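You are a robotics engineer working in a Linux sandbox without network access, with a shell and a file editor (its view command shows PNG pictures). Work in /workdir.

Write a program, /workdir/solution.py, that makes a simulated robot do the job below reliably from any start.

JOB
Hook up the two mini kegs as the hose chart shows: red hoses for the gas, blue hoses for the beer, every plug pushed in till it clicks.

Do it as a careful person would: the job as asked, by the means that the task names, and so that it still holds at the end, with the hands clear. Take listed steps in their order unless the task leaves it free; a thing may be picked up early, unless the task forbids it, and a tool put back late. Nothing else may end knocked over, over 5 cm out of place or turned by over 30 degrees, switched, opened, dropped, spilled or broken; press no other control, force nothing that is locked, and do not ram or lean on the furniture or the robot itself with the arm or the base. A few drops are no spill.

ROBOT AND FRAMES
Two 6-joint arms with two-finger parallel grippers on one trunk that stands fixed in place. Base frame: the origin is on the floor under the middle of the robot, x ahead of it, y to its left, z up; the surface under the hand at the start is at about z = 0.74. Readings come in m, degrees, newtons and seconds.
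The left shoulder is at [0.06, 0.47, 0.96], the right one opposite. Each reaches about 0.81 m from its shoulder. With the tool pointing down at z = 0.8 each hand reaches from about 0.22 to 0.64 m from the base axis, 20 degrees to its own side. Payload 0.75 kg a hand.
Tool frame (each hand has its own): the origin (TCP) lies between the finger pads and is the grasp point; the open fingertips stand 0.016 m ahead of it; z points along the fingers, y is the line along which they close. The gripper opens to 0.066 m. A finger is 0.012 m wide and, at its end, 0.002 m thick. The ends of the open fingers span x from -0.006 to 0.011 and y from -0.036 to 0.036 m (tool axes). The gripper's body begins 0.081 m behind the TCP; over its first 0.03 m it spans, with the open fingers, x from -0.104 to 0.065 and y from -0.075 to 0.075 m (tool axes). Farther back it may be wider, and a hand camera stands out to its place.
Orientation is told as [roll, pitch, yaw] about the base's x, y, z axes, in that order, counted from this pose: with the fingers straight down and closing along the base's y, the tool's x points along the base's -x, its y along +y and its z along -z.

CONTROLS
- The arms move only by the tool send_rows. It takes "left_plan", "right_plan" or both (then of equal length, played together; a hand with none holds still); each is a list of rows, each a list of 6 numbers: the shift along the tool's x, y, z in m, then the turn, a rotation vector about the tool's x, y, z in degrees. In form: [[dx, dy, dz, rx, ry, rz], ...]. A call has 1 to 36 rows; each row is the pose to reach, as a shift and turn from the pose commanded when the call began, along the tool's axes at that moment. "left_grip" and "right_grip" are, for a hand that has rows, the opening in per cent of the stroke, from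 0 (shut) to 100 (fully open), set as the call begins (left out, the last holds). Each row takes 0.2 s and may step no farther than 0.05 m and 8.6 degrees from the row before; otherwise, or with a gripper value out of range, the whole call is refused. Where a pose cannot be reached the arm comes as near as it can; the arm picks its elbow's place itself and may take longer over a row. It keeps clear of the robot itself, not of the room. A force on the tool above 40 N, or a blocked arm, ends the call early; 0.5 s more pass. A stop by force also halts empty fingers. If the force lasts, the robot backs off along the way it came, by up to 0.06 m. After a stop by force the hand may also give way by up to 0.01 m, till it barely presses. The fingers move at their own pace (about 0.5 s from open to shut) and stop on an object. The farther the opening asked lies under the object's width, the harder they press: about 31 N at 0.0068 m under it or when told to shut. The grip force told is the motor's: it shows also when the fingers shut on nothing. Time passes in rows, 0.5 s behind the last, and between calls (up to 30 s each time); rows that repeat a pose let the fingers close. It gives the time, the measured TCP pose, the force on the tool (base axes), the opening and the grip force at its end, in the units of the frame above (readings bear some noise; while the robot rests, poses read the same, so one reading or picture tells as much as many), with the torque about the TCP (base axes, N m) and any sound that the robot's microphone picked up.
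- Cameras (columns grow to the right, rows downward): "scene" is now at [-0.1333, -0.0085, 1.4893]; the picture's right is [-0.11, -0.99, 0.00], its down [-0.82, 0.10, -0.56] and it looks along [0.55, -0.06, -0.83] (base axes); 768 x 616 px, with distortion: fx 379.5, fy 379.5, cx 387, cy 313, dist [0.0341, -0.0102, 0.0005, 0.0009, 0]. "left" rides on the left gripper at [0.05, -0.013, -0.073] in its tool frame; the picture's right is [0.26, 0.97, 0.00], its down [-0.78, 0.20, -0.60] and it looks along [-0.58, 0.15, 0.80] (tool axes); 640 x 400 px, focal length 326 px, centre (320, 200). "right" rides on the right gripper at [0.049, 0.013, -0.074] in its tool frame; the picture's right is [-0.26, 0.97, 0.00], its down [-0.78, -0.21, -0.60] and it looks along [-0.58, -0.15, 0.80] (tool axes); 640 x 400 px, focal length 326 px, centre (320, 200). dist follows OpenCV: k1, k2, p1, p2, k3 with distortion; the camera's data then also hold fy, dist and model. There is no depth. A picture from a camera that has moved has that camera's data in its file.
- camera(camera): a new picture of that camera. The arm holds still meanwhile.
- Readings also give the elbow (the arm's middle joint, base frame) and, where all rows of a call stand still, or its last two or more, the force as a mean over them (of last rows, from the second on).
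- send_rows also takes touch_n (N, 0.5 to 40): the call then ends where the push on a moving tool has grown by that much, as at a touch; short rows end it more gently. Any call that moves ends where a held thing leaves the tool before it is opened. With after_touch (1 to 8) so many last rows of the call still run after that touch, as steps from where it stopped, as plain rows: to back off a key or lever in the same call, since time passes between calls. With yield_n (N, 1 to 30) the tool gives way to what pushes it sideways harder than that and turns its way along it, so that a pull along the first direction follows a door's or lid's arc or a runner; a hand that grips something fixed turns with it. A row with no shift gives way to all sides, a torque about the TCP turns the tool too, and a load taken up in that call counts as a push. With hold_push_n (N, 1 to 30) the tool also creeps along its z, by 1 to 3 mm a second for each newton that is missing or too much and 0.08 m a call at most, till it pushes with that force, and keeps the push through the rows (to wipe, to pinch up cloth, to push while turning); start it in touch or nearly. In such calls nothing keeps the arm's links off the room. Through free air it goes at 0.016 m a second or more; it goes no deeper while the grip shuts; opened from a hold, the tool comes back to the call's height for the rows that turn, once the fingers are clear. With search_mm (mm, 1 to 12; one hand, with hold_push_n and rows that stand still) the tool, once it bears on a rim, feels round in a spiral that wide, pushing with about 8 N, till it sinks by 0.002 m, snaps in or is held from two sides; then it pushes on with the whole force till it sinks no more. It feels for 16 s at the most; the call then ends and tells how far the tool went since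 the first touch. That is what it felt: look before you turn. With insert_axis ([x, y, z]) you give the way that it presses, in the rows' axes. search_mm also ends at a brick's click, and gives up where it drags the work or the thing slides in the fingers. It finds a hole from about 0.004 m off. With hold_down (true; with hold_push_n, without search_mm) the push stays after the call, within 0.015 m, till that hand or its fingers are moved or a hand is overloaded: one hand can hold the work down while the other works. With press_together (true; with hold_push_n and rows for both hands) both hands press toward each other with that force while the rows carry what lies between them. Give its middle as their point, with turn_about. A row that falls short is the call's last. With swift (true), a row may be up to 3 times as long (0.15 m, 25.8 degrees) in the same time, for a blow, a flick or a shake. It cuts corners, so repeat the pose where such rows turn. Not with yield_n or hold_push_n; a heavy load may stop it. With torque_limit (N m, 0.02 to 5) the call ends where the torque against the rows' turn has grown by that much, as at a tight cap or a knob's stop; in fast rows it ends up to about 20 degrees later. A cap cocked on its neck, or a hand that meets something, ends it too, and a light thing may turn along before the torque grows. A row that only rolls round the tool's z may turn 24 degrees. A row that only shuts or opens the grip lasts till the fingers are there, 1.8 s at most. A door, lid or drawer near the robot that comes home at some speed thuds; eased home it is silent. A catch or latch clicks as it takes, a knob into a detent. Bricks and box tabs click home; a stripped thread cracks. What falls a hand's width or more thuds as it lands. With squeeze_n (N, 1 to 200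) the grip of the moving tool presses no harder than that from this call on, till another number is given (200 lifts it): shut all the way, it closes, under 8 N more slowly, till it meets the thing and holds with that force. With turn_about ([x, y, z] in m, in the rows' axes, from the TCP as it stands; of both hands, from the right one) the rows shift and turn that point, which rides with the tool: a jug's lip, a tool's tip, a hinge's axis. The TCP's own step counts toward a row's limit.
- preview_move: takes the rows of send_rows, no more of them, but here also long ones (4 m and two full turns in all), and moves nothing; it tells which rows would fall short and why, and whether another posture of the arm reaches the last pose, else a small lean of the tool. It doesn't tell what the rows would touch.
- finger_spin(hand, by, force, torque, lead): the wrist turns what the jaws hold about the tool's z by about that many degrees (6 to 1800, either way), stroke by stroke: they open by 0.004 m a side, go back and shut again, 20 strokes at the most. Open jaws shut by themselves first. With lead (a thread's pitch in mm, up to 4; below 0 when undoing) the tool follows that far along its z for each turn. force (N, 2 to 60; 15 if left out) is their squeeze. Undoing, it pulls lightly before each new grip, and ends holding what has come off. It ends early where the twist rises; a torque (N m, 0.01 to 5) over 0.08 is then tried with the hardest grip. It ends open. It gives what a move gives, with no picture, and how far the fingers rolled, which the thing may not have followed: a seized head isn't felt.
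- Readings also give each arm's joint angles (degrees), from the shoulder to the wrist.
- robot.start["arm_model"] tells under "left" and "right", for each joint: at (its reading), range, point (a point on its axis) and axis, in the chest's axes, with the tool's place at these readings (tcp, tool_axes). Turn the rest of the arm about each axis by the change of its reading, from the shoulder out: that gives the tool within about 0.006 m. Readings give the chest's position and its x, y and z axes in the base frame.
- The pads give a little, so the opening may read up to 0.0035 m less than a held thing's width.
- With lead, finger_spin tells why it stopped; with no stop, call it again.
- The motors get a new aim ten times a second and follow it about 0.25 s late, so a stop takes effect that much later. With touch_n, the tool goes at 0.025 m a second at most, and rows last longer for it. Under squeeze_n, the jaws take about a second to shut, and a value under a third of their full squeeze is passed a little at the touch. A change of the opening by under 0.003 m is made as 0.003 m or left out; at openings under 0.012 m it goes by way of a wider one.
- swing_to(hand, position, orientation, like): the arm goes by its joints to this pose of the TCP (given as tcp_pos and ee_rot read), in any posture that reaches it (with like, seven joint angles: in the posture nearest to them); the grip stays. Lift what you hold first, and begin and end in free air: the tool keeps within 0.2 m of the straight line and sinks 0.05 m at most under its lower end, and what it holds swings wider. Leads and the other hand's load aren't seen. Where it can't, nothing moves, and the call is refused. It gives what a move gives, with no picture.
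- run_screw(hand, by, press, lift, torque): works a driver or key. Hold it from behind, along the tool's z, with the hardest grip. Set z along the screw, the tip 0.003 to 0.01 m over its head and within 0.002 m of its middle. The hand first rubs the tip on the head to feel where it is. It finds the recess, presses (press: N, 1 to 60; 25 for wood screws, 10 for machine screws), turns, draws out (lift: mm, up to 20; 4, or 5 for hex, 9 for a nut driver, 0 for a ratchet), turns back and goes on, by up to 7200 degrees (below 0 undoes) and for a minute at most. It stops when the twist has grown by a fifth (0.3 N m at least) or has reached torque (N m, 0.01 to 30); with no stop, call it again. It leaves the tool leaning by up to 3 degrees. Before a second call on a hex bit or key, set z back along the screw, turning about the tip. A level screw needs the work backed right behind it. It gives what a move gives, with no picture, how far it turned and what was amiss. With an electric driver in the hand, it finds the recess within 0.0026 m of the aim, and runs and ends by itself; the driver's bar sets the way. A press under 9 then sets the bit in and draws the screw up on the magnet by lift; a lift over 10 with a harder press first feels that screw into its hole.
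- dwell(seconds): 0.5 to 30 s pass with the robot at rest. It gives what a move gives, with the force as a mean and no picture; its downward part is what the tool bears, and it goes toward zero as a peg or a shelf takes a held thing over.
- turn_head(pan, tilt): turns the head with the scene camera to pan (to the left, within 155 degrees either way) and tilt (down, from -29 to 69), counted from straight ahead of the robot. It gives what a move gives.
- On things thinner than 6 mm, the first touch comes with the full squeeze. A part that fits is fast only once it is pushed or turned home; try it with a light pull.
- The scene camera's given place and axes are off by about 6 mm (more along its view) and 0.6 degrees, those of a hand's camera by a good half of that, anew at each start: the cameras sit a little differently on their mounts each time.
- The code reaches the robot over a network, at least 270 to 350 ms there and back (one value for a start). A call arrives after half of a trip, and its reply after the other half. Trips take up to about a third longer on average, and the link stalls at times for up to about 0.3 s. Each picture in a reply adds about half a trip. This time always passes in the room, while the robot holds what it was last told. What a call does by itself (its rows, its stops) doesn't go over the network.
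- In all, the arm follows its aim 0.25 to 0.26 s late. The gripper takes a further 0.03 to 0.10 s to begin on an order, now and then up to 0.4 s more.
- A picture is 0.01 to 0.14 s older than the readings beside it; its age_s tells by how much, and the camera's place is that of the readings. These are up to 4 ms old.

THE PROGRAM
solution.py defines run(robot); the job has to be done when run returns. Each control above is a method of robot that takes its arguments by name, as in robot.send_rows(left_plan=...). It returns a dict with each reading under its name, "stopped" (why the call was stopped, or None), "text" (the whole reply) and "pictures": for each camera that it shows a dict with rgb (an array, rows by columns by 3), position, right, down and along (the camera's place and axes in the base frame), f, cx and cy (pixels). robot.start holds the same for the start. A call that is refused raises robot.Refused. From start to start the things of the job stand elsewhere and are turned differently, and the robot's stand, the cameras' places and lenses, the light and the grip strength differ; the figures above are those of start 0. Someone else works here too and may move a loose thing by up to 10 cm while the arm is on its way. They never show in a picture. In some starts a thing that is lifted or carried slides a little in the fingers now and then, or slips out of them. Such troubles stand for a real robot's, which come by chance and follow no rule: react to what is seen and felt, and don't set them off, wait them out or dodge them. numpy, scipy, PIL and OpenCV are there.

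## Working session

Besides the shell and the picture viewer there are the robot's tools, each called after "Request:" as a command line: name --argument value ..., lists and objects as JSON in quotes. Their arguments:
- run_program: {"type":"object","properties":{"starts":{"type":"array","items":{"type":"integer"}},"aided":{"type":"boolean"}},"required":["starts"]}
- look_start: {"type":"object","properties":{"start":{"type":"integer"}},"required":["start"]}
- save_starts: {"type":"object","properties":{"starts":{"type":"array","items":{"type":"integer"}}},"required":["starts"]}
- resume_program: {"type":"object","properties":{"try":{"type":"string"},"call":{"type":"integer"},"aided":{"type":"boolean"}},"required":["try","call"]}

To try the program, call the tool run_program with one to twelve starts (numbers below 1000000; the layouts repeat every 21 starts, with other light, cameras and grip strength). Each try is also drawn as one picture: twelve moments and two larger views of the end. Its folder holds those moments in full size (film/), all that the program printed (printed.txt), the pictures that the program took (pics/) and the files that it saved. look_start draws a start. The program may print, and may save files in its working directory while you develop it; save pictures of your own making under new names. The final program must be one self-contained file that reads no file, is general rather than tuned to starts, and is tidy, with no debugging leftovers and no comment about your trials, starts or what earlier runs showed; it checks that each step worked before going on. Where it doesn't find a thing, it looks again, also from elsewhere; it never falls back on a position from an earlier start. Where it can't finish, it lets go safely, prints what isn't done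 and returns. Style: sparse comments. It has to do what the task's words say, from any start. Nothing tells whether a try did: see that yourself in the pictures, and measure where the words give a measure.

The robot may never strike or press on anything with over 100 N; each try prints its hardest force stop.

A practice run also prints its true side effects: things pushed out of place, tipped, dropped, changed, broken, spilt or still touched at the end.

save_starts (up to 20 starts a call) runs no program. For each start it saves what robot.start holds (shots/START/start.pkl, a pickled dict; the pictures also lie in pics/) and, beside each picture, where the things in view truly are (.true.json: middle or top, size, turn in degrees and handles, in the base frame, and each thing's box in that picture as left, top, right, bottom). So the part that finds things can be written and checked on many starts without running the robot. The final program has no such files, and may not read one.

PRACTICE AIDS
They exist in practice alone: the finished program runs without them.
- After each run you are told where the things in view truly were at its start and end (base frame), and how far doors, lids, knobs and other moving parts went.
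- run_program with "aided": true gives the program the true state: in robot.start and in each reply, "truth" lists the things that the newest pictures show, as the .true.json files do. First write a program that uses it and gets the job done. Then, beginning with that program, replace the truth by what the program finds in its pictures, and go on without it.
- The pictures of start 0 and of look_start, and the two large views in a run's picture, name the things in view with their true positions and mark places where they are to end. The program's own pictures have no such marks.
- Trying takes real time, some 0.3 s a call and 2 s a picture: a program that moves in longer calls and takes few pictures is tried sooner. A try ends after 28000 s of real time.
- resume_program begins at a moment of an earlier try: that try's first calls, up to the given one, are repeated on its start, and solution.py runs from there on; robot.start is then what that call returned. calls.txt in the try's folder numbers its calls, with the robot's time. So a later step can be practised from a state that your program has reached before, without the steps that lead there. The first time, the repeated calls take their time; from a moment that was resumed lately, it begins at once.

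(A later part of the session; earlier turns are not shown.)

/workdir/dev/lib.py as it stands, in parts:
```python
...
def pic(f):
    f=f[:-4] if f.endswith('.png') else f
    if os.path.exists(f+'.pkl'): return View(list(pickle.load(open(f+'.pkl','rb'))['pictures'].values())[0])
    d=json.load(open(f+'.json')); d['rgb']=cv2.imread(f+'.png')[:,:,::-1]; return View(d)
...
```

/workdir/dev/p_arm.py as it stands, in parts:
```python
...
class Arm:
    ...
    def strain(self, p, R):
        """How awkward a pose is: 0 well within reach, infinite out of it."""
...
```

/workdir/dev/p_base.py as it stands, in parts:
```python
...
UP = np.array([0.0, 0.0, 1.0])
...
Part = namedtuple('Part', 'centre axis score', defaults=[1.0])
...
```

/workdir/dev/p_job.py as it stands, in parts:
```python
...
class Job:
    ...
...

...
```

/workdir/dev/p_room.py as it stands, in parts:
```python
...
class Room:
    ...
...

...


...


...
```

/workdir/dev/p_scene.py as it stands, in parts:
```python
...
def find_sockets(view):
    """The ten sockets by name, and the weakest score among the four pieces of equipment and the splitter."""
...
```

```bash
    def gap(self, balls, p, R, first_box=0):
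        local, boxes = ((balls[:, :3] - p) @ R)[:, None], self.boxes[first_box:]
        out = np.maximum(boxes[..., 0] - local, local - boxes[..., 1])
        return (norm(np.maximum(out, 0)) + np.minimum(out.max(-1), 0) - balls[:, 3:]).min()

    def cost(self, p, R, margin=0.03, first_box=0):
        cost = self.arm.strain(p, R)
        if np.isfinite(cost):
            cost += 12 * max(0, 1 - self.gap(self.hard, p, R, first_box) / margin) ** 2
            cost += sum(0.6 * max(0, 1 - self.gap(hose, p, R, 2) / 0.015) ** 2 for hose in self.hoses)
        return cost

    def grasp(self, plug, pitch, near=None):
        """The best grasp of a plug as (cost, p, R). The pitch is the plug's wanted angle from the tool's x to its z."""
        centre, axis = plug[:2]
        rear = max(0, -axis[2])
        floor = centre[2] - max(0.009 + 0.01 * rear, 0.003 + TIP * rear)
        top = across(axis)[1] * -1
        best = np.inf, None, None
        for roll, tilt in itertools.product(np.arange(-180, 180, 12), pitch + np.array([0, -5, 5, -10, -20, -35])):
            over = rot(axis * np.radians(roll)) @ top
            z = axis * np.sin(np.radians(tilt)) - over * np.cos(np.radians(tilt))
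            y = np.cross(axis, over)
            R = np.column_stack([np.cross(y, z), y, z])
            p = centre - R @ GRASP_POINT
            lift = max(0, floor - 0.0005 - p[2] - (FINGER_ENDS @ R[2]).min())
            if lift > 0.004 * max(over[2], 0) or p[2] + (HAND_CORNERS @ R[2]).min() < floor + 0.012:
                continue
            p = p + over * lift / max(over[2], 0.1)
            cost = (lift / 0.002) ** 2 + min(((tilt - pitch) / 7) ** 2, 10) + 0.8 * (1 - over[2])
            if near is not None:
                cost += norm(rotvec(R @ near.T)) ** 2 / 0.1
            if cost < best[0]:
                cost += self.cost(p, R) + 0.3 * self.cost(*backed(p, R, 0.1), 0.04)
                best = min(best, (cost, p, R), key=lambda option: option[0])
        return best

    def insertion(self, socket, held):
        """The best direction for the hand to face at a socket, as (cost, azimuth)."""
        natural, options = bearing(socket - self.arm.shoulder), []
        for azimuth in np.radians(np.arange(-90, 91, 4)):
            R = upright(held, azimuth)
            cost = (azimuth - natural) ** 2 + self.cost(*holding(held, socket - 0.009 * UP, R), 0.022, 1)
            if np.isfinite(cost):
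                cost += 0.3 * self.cost(*holding(held, socket + 0.045 * UP, R)) + 0.3 * self.cost(*lookout(socket, azimuth, self.arm, 1))
            options.append((cost, azimuth))
        return min(options)

    def route(self, poses):
        """The poses, bent upward or towards the robot where they come too close to something."""
        bump = np.sqrt(np.abs(np.sin(np.pi * np.arange(1, len(poses) + 1) / len(poses))))
        options = []
        for back, up in itertools.product((0, 0.05, 0.1), (0, 0.05, 0.1, 0.16)):
            path = [(p + k * np.array([-back, 0, up]), R) for (p, R), k in zip(poses, bump)]
            options.append((np.mean([self.cost(*pose, 0.05) for pose in path]) + 2 * (back + up), path))
            if options[0][0] < 0.1:
                break
        return min(options, key=lambda option: option[0])


def backed(p, R, distance):
    return p + R @ [0.2 * distance, 0, -distance], R


def facing(azimuth, dip):
    """The tool pointing that way and that far below level, with its camera underneath."""
    z = level(azimuth) * np.cos(dip) - UP * np.sin(dip)
    y = level(azimuth + np.pi / 2)
    return np.column_stack([np.cross(y, z), y, z])


def upright(held, azimuth, up=UP):
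    R = facing(azimuth, np.radians(held_pitch(held)))
    return turn_onto(R @ held.axis, -up) @ R


def held_pitch(held):
    return np.degrees(np.arctan2(held.axis[2], held.axis[0]))


def tip_of(plug):
    return plug.centre + TIP * plug.axis


def holding(held, tip, R):
    return tip - R @ tip_of(held), R


def lookout(socket, azimuth, arm, view):
    """A pose whose camera sees the socket past the fingers and the held plug."""
    slope, aside, distance = ((-0.27, -0.25, 0.22), (-0.22, 0.22, 0.22), (-0.22, 0.3, 0.29), (-0.27, -0.3, 0.29))[view]
    R = facing(azimuth, np.radians(43))
    return socket - R @ ([0.05, -0.013 * arm.left, -0.073] + distance * unit([slope, aside * arm.left, 1])), R


def carry_path(start, held, end):
    """Poses between two, such that the hose stays on its side of the hand instead of swinging over it."""
    def described(p, R):
        hose = -R @ held.axis
        azimuth = bearing((turn_onto(hose, UP) @ R)[:, 2])
        return np.r_[p + R @ tip_of(held), azimuth, wrapped(bearing(hose) - azimuth), np.radians(angle(hose, UP))]

    a, b = described(*start), described(*end)
    if b[5] < 0.35:
        b[4] = a[4]
    n = int(max(norm(b[:3] - a[:3]) / 0.02, np.abs(b[3:] - a[3:]).max() / 0.07)) + 1
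    steps = [(x[:3], rot(level(x[3] + x[4] + np.pi / 2) * x[5]) @ upright(held, x[3])) for x in np.linspace(a, b, n + 1)[1:]]
    rest = rotvec(end[1] @ steps[-1][1].T)
    return [holding(held, tip, rot(rest * (i + 1) / n) @ R) for i, (tip, R) in enumerate(steps)]
E
cat > p_job.py <<'E'


# ---------------------------------------------------------------- the job

USUAL_HOLD = Part(np.array([0.003, 0, 0.008]), np.array([0.82, 0, 0.572]))
AIM_OFFSETS = 0.001 * np.array([(-1.2, 0), (-2.8, 0), (0.4, 0), (-1.2, 1.6), (-1.2, -1.6), (-1.2, 0), (-4, 0), (2, 0)])


def pitch_for(socket):
    return 41 if 'tap' in socket else 37


class Job:
    def __init__(self, robot):
        self.robot, self.state = robot, robot.start
        self.arms = [Arm(self, 'left'), Arm(self, 'right')]
        self.clicks = 0
        self.sockets = {}
        self.filled = {}
        self.failures = []
        self.held = self.colour = None
        self.shift = np.zeros(3)
        self.calls = 0  #D

    def call(self, name, **arguments):
        self.calls += 1  #D
        self.state = getattr(self.robot, name)(**arguments)
        self.clicks += any(word in str(self.state.get('heard')) for word in ('snap', 'click'))
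        if self.state.get('heard'): self.log('heard', self.state['heard'])  #D
        return self.state

    def log(self, *what):  #D
        print('%3d %4d' % (self.calls, self.state['clock']), *[np.round(w, 3) if isinstance(w, (float, np.floating)) else w for w in what])  #D
  #D
    def true_plug(self, p):  #D
        return [(t['centre'], t['tilt']) for t in self.truth or [] if 'plug' in t['name'] and norm(np.array(t['centre']) - p) < 0.04]  #D
  #D
    def look(self, camera):
        self.calls += 1  #D
        reply = self.robot.camera(camera=camera)
        self.truth = reply.get('truth')  #D
        return View(reply['pictures'][camera])

    def room(self, arm, hose=None):
        hoses = [hose_beads(seated(self.sockets[a]), seated(self.sockets[b]))
                 for _, a, b in HOSES if a in self.filled and b in self.filled]
        if hose is not None:
            hoses.append(hose_beads(*[Part(end.centre - self.shift, end.axis) for end in hose]))
        return Room(arm, equipment_beads(self.sockets, self.filled), hoses, self.shift)

    def anchored(self, anchor, plug):
        return None if anchor is None else (seated(self.sockets[anchor] + self.shift), plug)

    # Moving about

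    def travel(self, arm, pose, hose=None, grip=None):
        room, cost = self.room(arm, hose), np.inf
        if self.held is not None:
            cost, path = room.route(carry_path(arm.pose, self.held, pose))
        if not np.isfinite(cost):
            if self.held is not None: self.log('carry by joints')  #D
            cost, path = room.route(arm.sweep(*pose))
        self.log('travel', arm.side, pose[0], 'cost', cost, 'gap', min(room.gap(room.hard, *x) for x in path))  #D
        arm.trace(path, grip)

    def park(self, arm):
        pose = np.array([0.25, 0.45 * arm.left, 1.1]), TOOL_DOWN
        if self.sockets and norm(arm.pose[0] - pose[0]) > 0.05:
            self.travel(arm, pose)
        if not arm.aim_known:
            arm.swing(*pose)

    def back_away(self, arm, opening):
        arm.relax()
        arm.grip(opening)
        self.held = None
        p, R = arm.pose
        ways = [-0.07 * R[:, 2] + 0.02 * UP, -0.05 * R[:, 2], 0.05 * UP, 0.02 * UP]
        arm.nudge(p + next((way for way in ways if np.isfinite(arm.strain(p + way, R))), 0), R, 0.012)

    # Finding things

    def survey(self):
        for pan, tilt in ((0, 48), (-8, 55), (8, 42), (0, 36)):
            self.call('turn_head', pan=pan, tilt=tilt)
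            sockets, scores = find_sockets(self.look('scene'))
            self.log('survey', np.round(scores, 2), np.array(list(sockets.values()))[:, :2].T.tolist().__repr__()[:0], *[v[:2] for v in sockets.values()])  #D
            if (np.array(scores) > [0.2, 0.15, 0.08, 0.4, 0.4]).all():
                self.sockets = sockets
                return
        raise Trouble('the sockets were not found')

    def bench_plugs(self, view, colour):
        return find_bench_plugs(view, colour, self.sockets['splitter IN'][0] + 0.03)

    def free_end(self, anchor, expected, before):
        """The loose plug of the hose that sits in the anchor socket."""
        view, start = self.look('scene'), self.sockets[anchor] + 0.02 * UP
        plugs = [plug for plug in self.bench_plugs(view, self.colour) if norm(plug.centre - start) < HOSE_LENGTH + 0.05]
        if not plugs:
            return None
        doubts = np.minimum(gaps_from(view, self.colour, start, [plug.centre for plug in plugs]) / 0.025, 4)
        for i, plug in enumerate(plugs):
            doubts[i] += 8 * max(0, 1 - plug.score) + 2 * self.has_failed(plug)
            doubts[i] += min(norm(plug.centre - expected.centre) / 0.06, 2.5) if expected else 0
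            doubts[i] += 3 * any(norm(plug.centre - old.centre) < 0.008 for old in before)
        self.log('free end', [(p.centre[:2].round(3).tolist(), round(p.score, 1), round(float(d), 1)) for p, d in zip(plugs, doubts)], expected and expected.centre)  #D
        return plugs[doubts.argmin()] if doubts.min() < 7 else None

    def has_failed(self, plug):
        return sum(norm(plug.centre - place) < 0.02 for place in self.failures)

    def sight_plug(self, arm, guess, radius, sd_axis):
        fits = [fit for fit in find_plugs(self.look(arm.side), self.colour, *guess[:2], radius, sd_axis)
                if fit.score > 0.5 and norm(fit.centre - guess.centre) < 1.5 * radius + 0.005]
        self.log('  sight', [(f.centre.round(3).tolist(), f.axis.round(2).tolist(), round(f.score, 2)) for f in fits], self.true_plug(guess.centre))  #D
        return max(fits, default=None, key=lambda fit: fit.score - 0.1 * norm(fit.centre - guess.centre) / radius
                   - angle(fit.axis, guess.axis) / 400)

    def check_hold(self, arm):
        """Looks how the plug sits in the fingers, and returns the picture."""
        view, (p, R) = self.look(arm.side), arm.pose
        if not 0.011 < arm.reading('grip_width') < 0.0205:
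            raise Trouble('the fingers do not hold a plug')
        fit = fit_held(view, self.colour, p + R @ self.held.centre, R @ self.held.axis, R[:, 1])
        if fit.score > 0.5:
            self.held = Part((fit.centre - p) @ R, fit.axis @ R, fit.score)
        self.log('  held', (self.held.centre * 1000).round(1), 'pitch %.1f side %.1f' % (held_pitch(self.held), np.degrees(self.held.axis[1])), fit.score, arm.reading('grip_width'), self.true_plug(p))  #D
        return view

    def hold_is_good(self):
        jutting = (tip_of(self.held) - FINGER_ENDS[2] * [1, 0, 1]) @ self.held.axis
        return 22 < held_pitch(self.held) < 52 and 0.0105 < jutting < 0.026

    def sight_socket(self, arm, name, azimuth, anchor):
        """The socket's ring, told from its neighbours by the pattern that they make together."""
        colour = {socket: colour for colour, *ends in HOSES for socket in ends}
        others = [place - self.sockets[name] for other, place in self.sockets.items()
                  if other != name and other not in self.filled and colour[other] == self.colour]
        guess = self.sockets[name]
        towards = anchor is not None and (self.sockets[anchor] - guess)[1] * arm.left > 0
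        for view in (0, 1, 3, 2) if towards else (1, 0, 2, 3):
            pose = lookout(guess, azimuth, arm, view)
            if not np.isfinite(arm.strain(*pose)):
                continue
            self.travel(arm, pose)
            rings = [ring for ring in find_rings(self.check_hold(arm), self.colour, guess, UP, 0.1)
                     if ring.score > 0.4 and abs(ring.centre[2] - guess[2]) < 0.035]

            def merit(ring):
                mates = sum(any(norm(mate.centre - ring.centre - step) < 0.014 for mate in rings) for step in others)
                return ring.score + 0.8 * mates - (norm(ring.centre - guess) / 0.04) ** 2

            self.log('  rings', [((r.centre - guess).round(3).tolist(), round(r.score, 2), round(merit(r), 2)) for r in rings])  #D
            ring = max(rings, key=merit, default=None)
            if ring is not None and merit(ring) > -0.5:
                self.shift = ring.centre - guess
                return ring
        raise Trouble(f'{name} was not seen')

    def sight_ring(self, arm, ring, radius):
        rings = [fit for fit in find_rings(self.check_hold(arm), self.colour, *ring[:2], radius)
                 if fit.score > 0.45 and norm(fit.centre - ring.centre) < radius + 0.006]
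        if not self.hold_is_good():
            raise Trouble('the plug has slid in the fingers')
        self.log('  ring', [(r.centre, r.axis.round(3), round(r.score, 2)) for r in rings][:1])  #D
        return max(rings, key=lambda fit: fit.score, default=ring)

    # Handling a plug

    def pick(self, arm, plug, pitch, anchor):
        self.failures.append(plug.centre)

        def grasp(near=None):
            cost, p, R = self.room(arm, self.anchored(anchor, plug)).grasp(plug, pitch, near)
            if p is not None: self.log('  grasp', arm.side, 'cost', cost, 'pitch', np.degrees(np.arcsin(plug.axis @ R[:, 2])), 'y_z', R[2, 1])  #D
            if cost > 30:
                raise Trouble('there is no room to grasp a plug')
            return p, R

        self.shift = np.zeros(3)
        pose = grasp()
        self.travel(arm, backed(*pose, 0.1), self.anchored(anchor, plug), grip=100)
        seen = self.sight_plug(arm, plug, 0.04, 15 if anchor is None else 25)
        if seen is None:
            raise Trouble('a plug is not where it was')
        self.shift = np.clip(seen.centre - plug.centre, -0.02, 0.02) * [0.7, 0.7, 0]
        plug, pose = seen, (None, None)
        for distance in (0.05, 0.022) + (0.008,) * (anchor is not None):
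            pose = grasp(pose[1])
            if distance > 0.04 and norm(rotvec(pose[1] @ arm.pose[1].T)) > 0.5:
                self.travel(arm, backed(*pose, 0.09), self.anchored(anchor, plug))
            arm.nudge(*backed(*pose, distance), grip=70 if distance > 0.04 else 52)
            seen = self.sight_plug(arm, plug, 0.015, 15 if distance > 0.04 else 10)
            if seen is None and distance > 0.02:
                raise Trouble('a plug is not where it was')
            plug = seen or plug
        p, R = grasp(pose[1])
        arm.nudge(p, R, 0.008)
        arm.grip(0)
        self.log('  shut', arm.reading('grip_width'), (arm.pose[0] - p) @ R * 1000)  #D
        if not 0.0135 < arm.reading('grip_width') < 0.0195:
            raise Trouble('the fingers did not close on the plug alone')
        self.held = Part(GRASP_POINT + [0.001, -0.003 * arm.left, 0.001], plug.axis @ R)
        arm.nudge(p + 0.06 * UP, R, 0.012)
        self.check_hold(arm)

    def plant(self, arm, spot, side):
        """Lifts the hose till its far plug dangles, and lets that plug touch down on the spot."""
        poses = []
        for azimuth in np.radians([0, -15, 15, -30, 30]):
            R = rot(level(side * np.pi / 2 + np.pi / 2) * np.radians(45)) @ upright(self.held, azimuth)
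            pose = holding(self.held, np.array([spot[0], spot[1] - 0.18 * side, BENCH + 0.385]), R)
            poses.append((arm.strain(*pose) + azimuth ** 2, pose))
        cost, (p, R) = min(poses, key=lambda option: option[0])
        self.log('plant', cost, spot)  #D
        if np.isfinite(cost):
            self.travel(arm, (p, R))
            arm.send([arm.aim] * 5)
            arm.nudge(p - 0.09 * UP, R)

    def put_down(self, arm, plug):
        cost, p, R = self.room(arm).grasp(plug, held_pitch(self.held))
        self.log('put down', cost, plug.centre)  #D
        if not np.isfinite(cost):
            raise Trouble('there is no room to put the plug down')
        R = turn_onto(R @ self.held.axis, plug.axis) @ R
        p = plug.centre - R @ self.held.centre
        self.travel(arm, (p + 0.07 * UP, R))
        arm.nudge(p + 0.008 * UP, R, 0.01)
        self.back_away(arm, 60)

    def enter(self, arm, ring, azimuth):
        """Works the tip into the socket, as far as the catch."""
        def over(height, offset=(0, 0)):
            forward = unit(np.cross(level(azimuth + np.pi / 2), ring.axis))
            tip = ring.centre + height * ring.axis + offset[0] * forward + offset[1] * np.cross(ring.axis, forward)
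            return holding(self.held, tip, upright(self.held, azimuth, ring.axis))

        def depth():
            p, R = arm.pose
            return (ring.centre - p - R @ tip_of(self.held)) @ ring.axis

        clicks = self.clicks
        arm.nudge(*over(0.05, (-0.015, 0)))
        arm.nudge(*over(0.018, (-0.012, 0)), 0.01)
        ring = self.sight_ring(arm, ring, 0.014)
        arm.nudge(*over(0.011), 0.005)
        ring = self.sight_ring(arm, ring, 0.007)
        for offset in AIM_OFFSETS:
            arm.nudge(*over(0.007, offset), 0.005)
            ring = self.sight_ring(arm, ring, 0.005)
            for height in (0.004, 0.001, -0.002):
                if height < 0: pre = (arm.pose[0] - over(0)[0]) @ rot(UP * azimuth) * 1000  #D
                arm.nudge(*over(height, offset))
            arm.press(-ring.axis, 10, 3.5, 3)
            self.log('  try', offset * 1000, 'pre', pre.round(1), 'end', ((arm.pose[0] - over(0)[0]) @ rot(UP * azimuth) * 1000).round(1), arm.reading('wrist_force'))  #D
            for force in (13, 16):
                if depth() > 0.0028 and self.clicks == clicks:
                    arm.press(-ring.axis, force, 3.5, 2)
                    self.log('  push', force, ((arm.pose[0] - over(0)[0]) @ rot(UP * azimuth) * 1000).round(1), arm.reading('wrist_force'))  #D
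            arm.relax()
            self.check_hold(arm)
            self.log('  depth', depth() * 1000)  #D
            if depth() > 0.0045 or self.clicks > clicks:
                return ring
            arm.nudge(arm.pose[0] + (0.009 + depth()) * ring.axis, arm.pose[1], 0.003)
        raise Trouble('the plug does not enter its socket')

    def push_home(self, arm, ring, azimuth):
        """Lets go of the plug's sides and presses on its top, beside the hose, till it clicks."""
        clicks, up = self.clicks, ring.axis
        R = upright(USUAL_HOLD, azimuth, up)
        plug = Part(arm.pose[0] + arm.pose[1] @ self.held.centre, -up)
        aside = self.held.centre[1]
        arm.grip(42)
        self.held = None
        for force, ahead in ((22, 0), (28, 0), (30, -0.002), (32, 0.002)):
            def on_top(height):
                return plug.centre + (0.018 + height) * up - R @ [0.011, aside, 0.013 + ahead], R

            arm.nudge(*on_top(0.007), 0.008)
            seen = self.sight_plug(arm, plug, 0.006, 4)
            if seen is None and self.clicks == clicks:
                raise Trouble('the plug has jumped out of its socket')
            plug = seen
            arm.nudge(*on_top(0.004), grip=16)
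            arm.nudge(*on_top(-0.002), 0.002)
            arm.press(-up, force, 4, 3)
            self.log('  top', force, ((arm.pose[0] - on_top(0)[0]) @ rot(UP * azimuth) * 1000).round(1), arm.reading('wrist_force'), arm.reading('grip_width'))  #D
            if self.clicks > clicks:
                return
            arm.relax()
            arm.grip(42)
        raise Trouble('the plug does not click')

    def plug_in(self, arm, name, far_end, anchor):
        socket, clicks = self.sockets[name], self.clicks
        self.shift = np.zeros(3)
        azimuth = self.room(arm, (seated(socket), far_end)).insertion(socket, self.held)[1]
        ring = self.sight_socket(arm, name, azimuth, anchor)
        if not self.hold_is_good():
            raise Trouble('the plug has slid in the fingers')
        far_end = Part(far_end.centre + self.shift, far_end.axis)
        cost, azimuth = self.room(arm, (seated(ring.centre), far_end)).insertion(ring.centre, self.held)
        self.log('insert', name, arm.side, 'cost', cost, 'az', np.degrees(azimuth))  #D
        if not np.isfinite(cost):
            raise Trouble(f'{name} is out of reach')
        ring = self.enter(arm, ring, azimuth)
        if self.clicks == clicks:
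            self.push_home(arm, ring, azimuth)
        self.filled[name] = True
        self.log('SEATED', name)  #D
        self.back_away(arm, 45)
        self.look(arm.side); self.log('  after', self.true_plug(ring.centre))  #D

    # Choosing what to do

    def spots(self, view, socket, partner):
        """Places where the loose end of a hose in this socket could wait, as (cost, plug), best first."""
        place = self.sockets[socket]
        free = ndimage.distance_transform_edt(cv2.blur(np.maximum(*view.colour.values()), (3, 3)) < 0.3)
        plugs = self.bench_plugs(view, self.colour)
        rooms = [self.room(arm) for arm in self.arms]
        costs = [room.insertion(self.sockets[partner], USUAL_HOLD)[0] for room in rooms]
        rear, reach = (0.6, 0.26) if place[2] > 0.86 else (0.35, 0.3)
        options = []
        for turn, radius in itertools.product((-58, -48, -38, -26, 26, 38, 48, 58), (reach, reach - 0.035)):
            way = -level(np.radians(turn))
            plug = Part(place * [1, 1, 0] + radius * way + (BENCH + 0.016) * UP, way * np.cos(rear) - UP * np.sin(rear))
            if plug.centre[0] < place[0] - 0.28 or plug.centre[1] > self.sockets['regulator OUT'][1] + 0.1:
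                continue
            cost = min((cost + room.grasp(plug, pitch_for(partner))[0] for room, cost in zip(rooms, costs) if cost < 20), default=np.inf)
            cost += ((abs(turn) - 50) / 20) ** 2 + 10 * (reach - radius)
            cost += max(0, 1 - sample(free, view.project(plug.centre[None]))[0] * view.depth(plug.centre) / view.f / 0.03)
            cost += sum(3 * max(0, 1 - norm(other.centre - plug.centre) / 0.07) for other in plugs if other.score > 0.8)
            options.append((cost, plug))
        return sorted(options, key=lambda option: option[0])

    def crowding(self, view, plug):
        """How much hose lies where the fingers would come down beside a plug."""
        side = unit(np.cross(UP, plug.axis))
        places = np.array([plug.centre + s * plug.axis + t * side for s in (-0.008, 0, 0.008)
                           for t in (-0.024, -0.019, 0.019, 0.024)])
        return sample(np.maximum(*view.colour.values()), view.project(places)).mean()

    def first_end(self, ends):
        """Takes any loose hose and plugs it into one of the two sockets."""
        self.shift = np.zeros(3)
        view = self.look('scene')
        plugs = [Part(plug.centre, unit(plug.axis * [1, 1, 0]), plug.score) for plug in self.bench_plugs(view, self.colour)]
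        options = []
        for name, partner in (ends, ends[::-1]):
            spots = self.spots(view, name, partner)
            for arm in self.arms:
                room = self.room(arm)
                reach = room.insertion(self.sockets[name], USUAL_HOLD)[0]
                for plug in plugs if np.isfinite(reach) else []:
                    cost = reach + room.grasp(plug, pitch_for(name))[0] + 12 * self.crowding(view, plug)
                    cost += 30 * max(0, 0.95 - plug.score) + 3 * self.has_failed(plug)
                    options += [(cost + wait + 5 * (plug.axis[1] * spot.axis[1] > 0), arm, plug, name, spot) for wait, spot in spots]
        cost, arm, plug, name, spot = min(options, key=lambda option: option[0], default=[np.inf] * 5)
        if not np.isfinite(cost):
            raise Trouble(f'no {self.colour} hose was found within reach')
        self.log('FIRST', name, arm.side, 'cost', cost, plug.centre, plug.axis, 'crowd', self.crowding(view, plug), 'spot', spot.centre)  #D
        self.expected, self.before = spot, plugs
        self.rest = Part(np.array([self.sockets[name][0] - 0.22, plug.centre[1], BENCH + 0.009]), np.array([0, np.sign(plug.axis[1]), 0]))
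        self.pick(arm, plug, pitch_for(name), None)
        self.plant(arm, spot.centre, np.sign(spot.axis[1]))
        self.plug_in(arm, name, spot, None)

    def second_end(self, anchor, name):
        """Plugs in the other end, or moves it first to where an arm that reaches the socket can take it."""
        self.shift = np.zeros(3)
        plug = self.free_end(anchor, self.expected, self.before) or self.expected
        if plug is None:
            raise Trouble('the loose end of a hose was not found')
        rear = 0.6 if self.sockets[anchor][2] > 0.86 else 0.35
        way = unit(unit(plug.axis * [1, 1, 0]) + unit((plug.centre - self.sockets[anchor]) * [1, 1, 0]))
        plug = Part(plug.centre, way * np.cos(rear) - UP * np.sin(rear))
        options = []
        for arm in self.arms:
            room = self.room(arm, self.anchored(anchor, plug))
            reach = self.room(arm).insertion(self.sockets[name], USUAL_HOLD)[0]
            options.append((room.grasp(plug, pitch_for(name))[0] + min(reach, 15), reach < 15, arm))
        cost, reaches, arm = min(options, key=lambda option: option[0])
        self.log('SECOND', name, arm.side, 'cost', cost, reaches, plug.centre)  #D
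        self.rest = self.spots(self.look('scene'), anchor, name)[0][1]
        self.expected = None
        self.pick(arm, plug, pitch_for(name), anchor)
        if not (reaches and self.hold_is_good()):
            raise Trouble('the plug has to be taken anew')
        self.plug_in(arm, name, seated(self.sockets[anchor]), anchor)

    def recover(self):
        for arm in self.arms:
            if abs(arm.pose[0][1] * arm.left - 0.45) < 0.03 and arm.pose[0][2] > 1.05:
                continue
            if self.held is not None and arm.reading('grip_width') > 0.011:
                try:
                    arm.relax()
                    arm.nudge(arm.pose[0] + 0.04 * UP, arm.pose[1], 0.006)
                    self.put_down(arm, self.rest)
                    self.expected = self.rest
                    continue
                except Trouble as trouble:
                    self.log('TROUBLE in recovery', trouble)  #D
            self.back_away(arm, 60)

    def connect(self, colour, *ends):
        self.colour, self.failures = colour, []
        for _ in range(10):
            todo = [name for name in ends if name not in self.filled]
            if not todo:
                return
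            try:
                if len(todo) == 2:
                    self.first_end(ends)
                else:
                    self.second_end(ends[ends[0] == todo[0]], todo[0])
            except Trouble as trouble:
                print('Trying again:', trouble)
                self.log('TROUBLE', trouble)  #D
                self.recover()
            for arm in self.arms:
                self.park(arm)


def run(robot):
    np.set_printoptions(precision=4, suppress=True, linewidth=220)  #D
    job = Job(robot)
    for arm in job.arms:
        job.park(arm)
    job.survey()
    for hose in HOSES:
        job.connect(*hose)
    job.look('scene')  #D
    missing = [name for name in SOCKETS if name not in job.filled]
    print('Not plugged in: ' + ', '.join(missing) if missing else 'All five hoses are plugged in.')
    print('\n' * 30 + ' ' * 3000)  #D
E
cat > build.sh <<'E'
cd /workdir/dev; cat p_base.py p_view.py p_scene.py p_arm.py p_room.py p_job.py > ../solution.py
if [ "$1" = final ]; then grep -v '#D$' ../solution.py > /tmp/s.py; mv /tmp/s.py ../solution.py; fi
python3 -m py_compile ../solution.py && wc -l ../solution.py
E
sh build.sh
cat > t14.py <<'E'
exec(open('lib.py').read()); exec(''.join(open(f).read() for f in ('p_arm.py','p_room.py','p_job.py')))
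class Rb: pass
r=Rb(); r.start=pickle.load(open('../shots/0/start.pkl','rb')); j=Job(r)
for f in ('022_start0/s_scene','009_start12/s_scene'):
    v=pic('../runs/'+f); j.sockets=find_sockets(v)[0]; j.look=lambda c:v; j.filled={}
    for a in j.arms:
        t=time.time(); print(a.side,[(round(float(c),1),round(np.degrees(z))) for c,z in [j.room(a).insertion(s,USUAL_HOLD) for s in j.sockets.values()]],time.time()-t)
    def stop(*a): raise Trouble()
    j.pick=stop
    for col,*ends in HOSES:
        j.colour=col; t=time.time()
        try: j.first_end(ends)
        except Trouble as e: print(e,time.time()-t)
        for e in ends: j.filled[e]=True
E
python3 t14.py
```

```text
1221 ../solution.py
left [(0.2, 6), (0.4, 6), (0.2, -6), (0.2, -10), (0.1, -62), (2.6, -38), (inf, -90), (inf, -90), (inf, -90), (inf, -90)] 0.12789320945739746
right [(inf, -90), (inf, -90), (inf, -90), (56.3, 38), (0.2, 22), (0.1, 18), (0.2, 6), (0.2, 50), (5.1, -54), (2.7, 62)] 0.14511346817016602
  0    0 FIRST stout keg BEER right cost 3.512 [ 0.264 -0.34   0.75 ] [-0.1736 -0.9848  0.    ] crowd 0.0 spot [ 0.3853 -0.0398  0.756 ]
 2.9860541820526123
  0    0 FIRST pale keg BEER right cost 14.63 [0.334 0.036 0.75 ] [0. 1. 0.] crowd 0.009 spot [ 0.367  -0.2136  0.756 ]
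 3.3630728721618652
  0    0 FIRST splitter PALE left cost 1.295 [ 0.278 -0.1    0.75 ] [-0. -1.  0.] crowd 0.0 spot [0.3226 0.3377 0.756 ]
 2.2478506565093994
  0    0 FIRST stout keg GAS right cost 1.679 [ 0.278 -0.1    0.75 ] [-0. -1.  0.] crowd 0.0 spot [0.3708 0.0143 0.756 ]
 2.098649501800537
  0    0 FIRST regulator OUT left cost 1.248 [0.396 0.386 0.75 ] [0.1736 0.9848 0.    ] crowd 0.0 spot [0.4398 0.0882 0.756 ]
 1.93947172164917
left [(0.2, -2), (0.5, 6), (0.3, -10), (0.3, -14), (0.2, -62), (inf, -90), (inf, -90), (inf, -90), (inf, -90), (inf, -90)] 0.12710237503051758
right [(inf, -90), (inf, -90), (2.2, 34), (0.2, 26), (0.2, 18), (0.2, 14), (0.2, 6), (0.2, -2), (4.9, -54), (2.8, 62)] 0.17270922660827637
  0    0 FIRST stout keg BEER right cost 3.514 [ 0.356 -0.496  0.75 ] [ 0.1736 -0.9848  0.    ] crowd 0.0 spot [ 0.3852 -0.0445  0.756 ]
 2.048469066619873
  0    0 FIRST pale keg BEER right cost 15.297 [ 0.356 -0.496  0.75 ] [ 0.1736 -0.9848  0.    ] crowd 0.0 spot [0.3893 0.0972 0.756 ]
 2.1812820434570312
  0    0 FIRST splitter PALE left cost 1.181 [0.252 0.178 0.75 ] [-0.1736  0.9848  0.    ] crowd 0.0 spot [ 0.2816 -0.0717  0.756 ]
 2.434380292892456
  0    0 FIRST splitter STOUT left cost 1.213 [0.252 0.178 0.75 ] [-0.1736  0.9848  0.    ] crowd 0.0 spot [ 0.2816 -0.1237  0.756 ]
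 2.2237932682037354
  0    0 FIRST splitter IN left cost 1.47 [0.252 0.178 0.75 ] [-0.1736  0.9848  0.    ] crowd 0.0 spot [ 0.3776 -0.0597  0.756 ]
 1.6995213031768799
```

```bash
cd /workdir/dev; cat > t15.py <<'E'
exec(open('lib.py').read()); exec(''.join(open(f).read() for f in ('p_arm.py','p_room.py','p_job.py')))
class Rb: pass
r=Rb(); r.start=pickle.load(open('../shots/0/start.pkl','rb')); j=Job(r)
v=pic('../runs/022_start0/s_scene'); j.sockets=find_sockets(v)[0]; a=j.arms[1]
AZ=np.arange(-80,101,10); print('             ',' '.join('%6d'%z for z in AZ))
for name,filled in (('tap PALE',[]),('tap STOUT',['tap PALE'])):
  j.filled=filled and {f:1 for f in filled} or {}; room=j.room(a)
  for pitch in (28,35,42,48):
    h=Part(USUAL_HOLD.centre,np.array([np.cos(np.radians(pitch)),0,np.sin(np.radians(pitch))]))
    P=[holding(h,j.sockets[name]-0.009*UP,upright(h,np.radians(z))) for z in AZ]
    print(name[:9].ljust(10),pitch,' '.join('%3d/%2s'%(room.gap(room.hard,*p,1)*1000,'x' if np.isinf(a.strain(*p)) else round(a.strain(*p))) for p in P))
E
python3 t15.py
```

```text
                 -80    -70    -60    -50    -40    -30    -20    -10      0     10     20     30     40     50     60     70     80     90    100
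tap PALE   28 -17/ 0 -20/ 0  -2/ 0   6/ 0  -2/ 0 -12/ 0 -13/ 0 -12/ 0 -11/ 0 -12/ 4 -13/ 1 -12/ 0  -2/ 0 -14/ 0 -13/ 0  -1/ 0  -2/ 0  -2/ 0  -3/ 0
tap PALE   35  -7/ 0  -8/ 0  -1/ 0   6/ 0  -2/ 0  -8/ 0  -5/ 0  -4/ 0  -4/ 1  -4/ x  -5/ 3  -8/ 1  -2/ 0 -14/ 0 -13/ 0   4/ 0   7/ 0   7/ 0   7/ 0
tap PALE   42   4/ 0   3/ 0   5/ 0   6/ 0  -2/ 0  -2/ 0   1/ 0   3/ 0   0/ 2   0/ x   1/ 3  -2/ 1  -2/ 0  -7/ 0  -9/ 0   4/ 0  17/ 0  18/ 0  18/ 0
tap PALE   48  13/ 0  12/ 0  11/ 0   6/ 0   0/ 0   3/ 0   7/ 0   9/ 0   4/ 1   5/ 1   7/ 1   3/ 0   0/ 0   0/ 0   0/ 0   5/ 0  20/ 0  20/ 0  20/ 0
tap STOUT  28 -11/ 0 -11/ 0 -10/ 0  -5/ 0 -21/ 0 -12/ 0 -13/ 0 -12/ 0 -11/ 1 -12/ 1 -13/ 0 -12/ 0  -2/ 0   6/ 0  10/ 0  10/ 0  10/ 0  11/ 0  11/ 0
tap STOUT  35 -10/ 0  -7/ 0  -6/ 0  -5/ 0 -19/ 0  -8/ 0  -5/ 0  -4/ 1  -4/ x  -4/ 3  -5/ 1  -8/ 0  -2/ 0   6/ 0  13/ 0  13/ 0  14/ 0  14/ 0  14/ 0
tap STOUT  42  -5/ 0  -3/ 0   1/ 0  -5/ 0  -8/ 0  -2/ 0   1/ 0   3/ 1   0/ x   0/ x   1/ 1  -2/ 0  -2/ 0   6/ 0  15/ 0  17/ 0  17/ 0  18/ 0  18/ 0
tap STOUT  48   0/ 0   1/ 0   7/ 0   1/ 0   0/ 0   0/ 0   7/ 0   9/ 1   4/ 2   5/ 1   7/ 0   3/ 0   0/ 0   6/ 0  16/ 0  20/ 0  20/ 0  20/ 0  20/ 0
```

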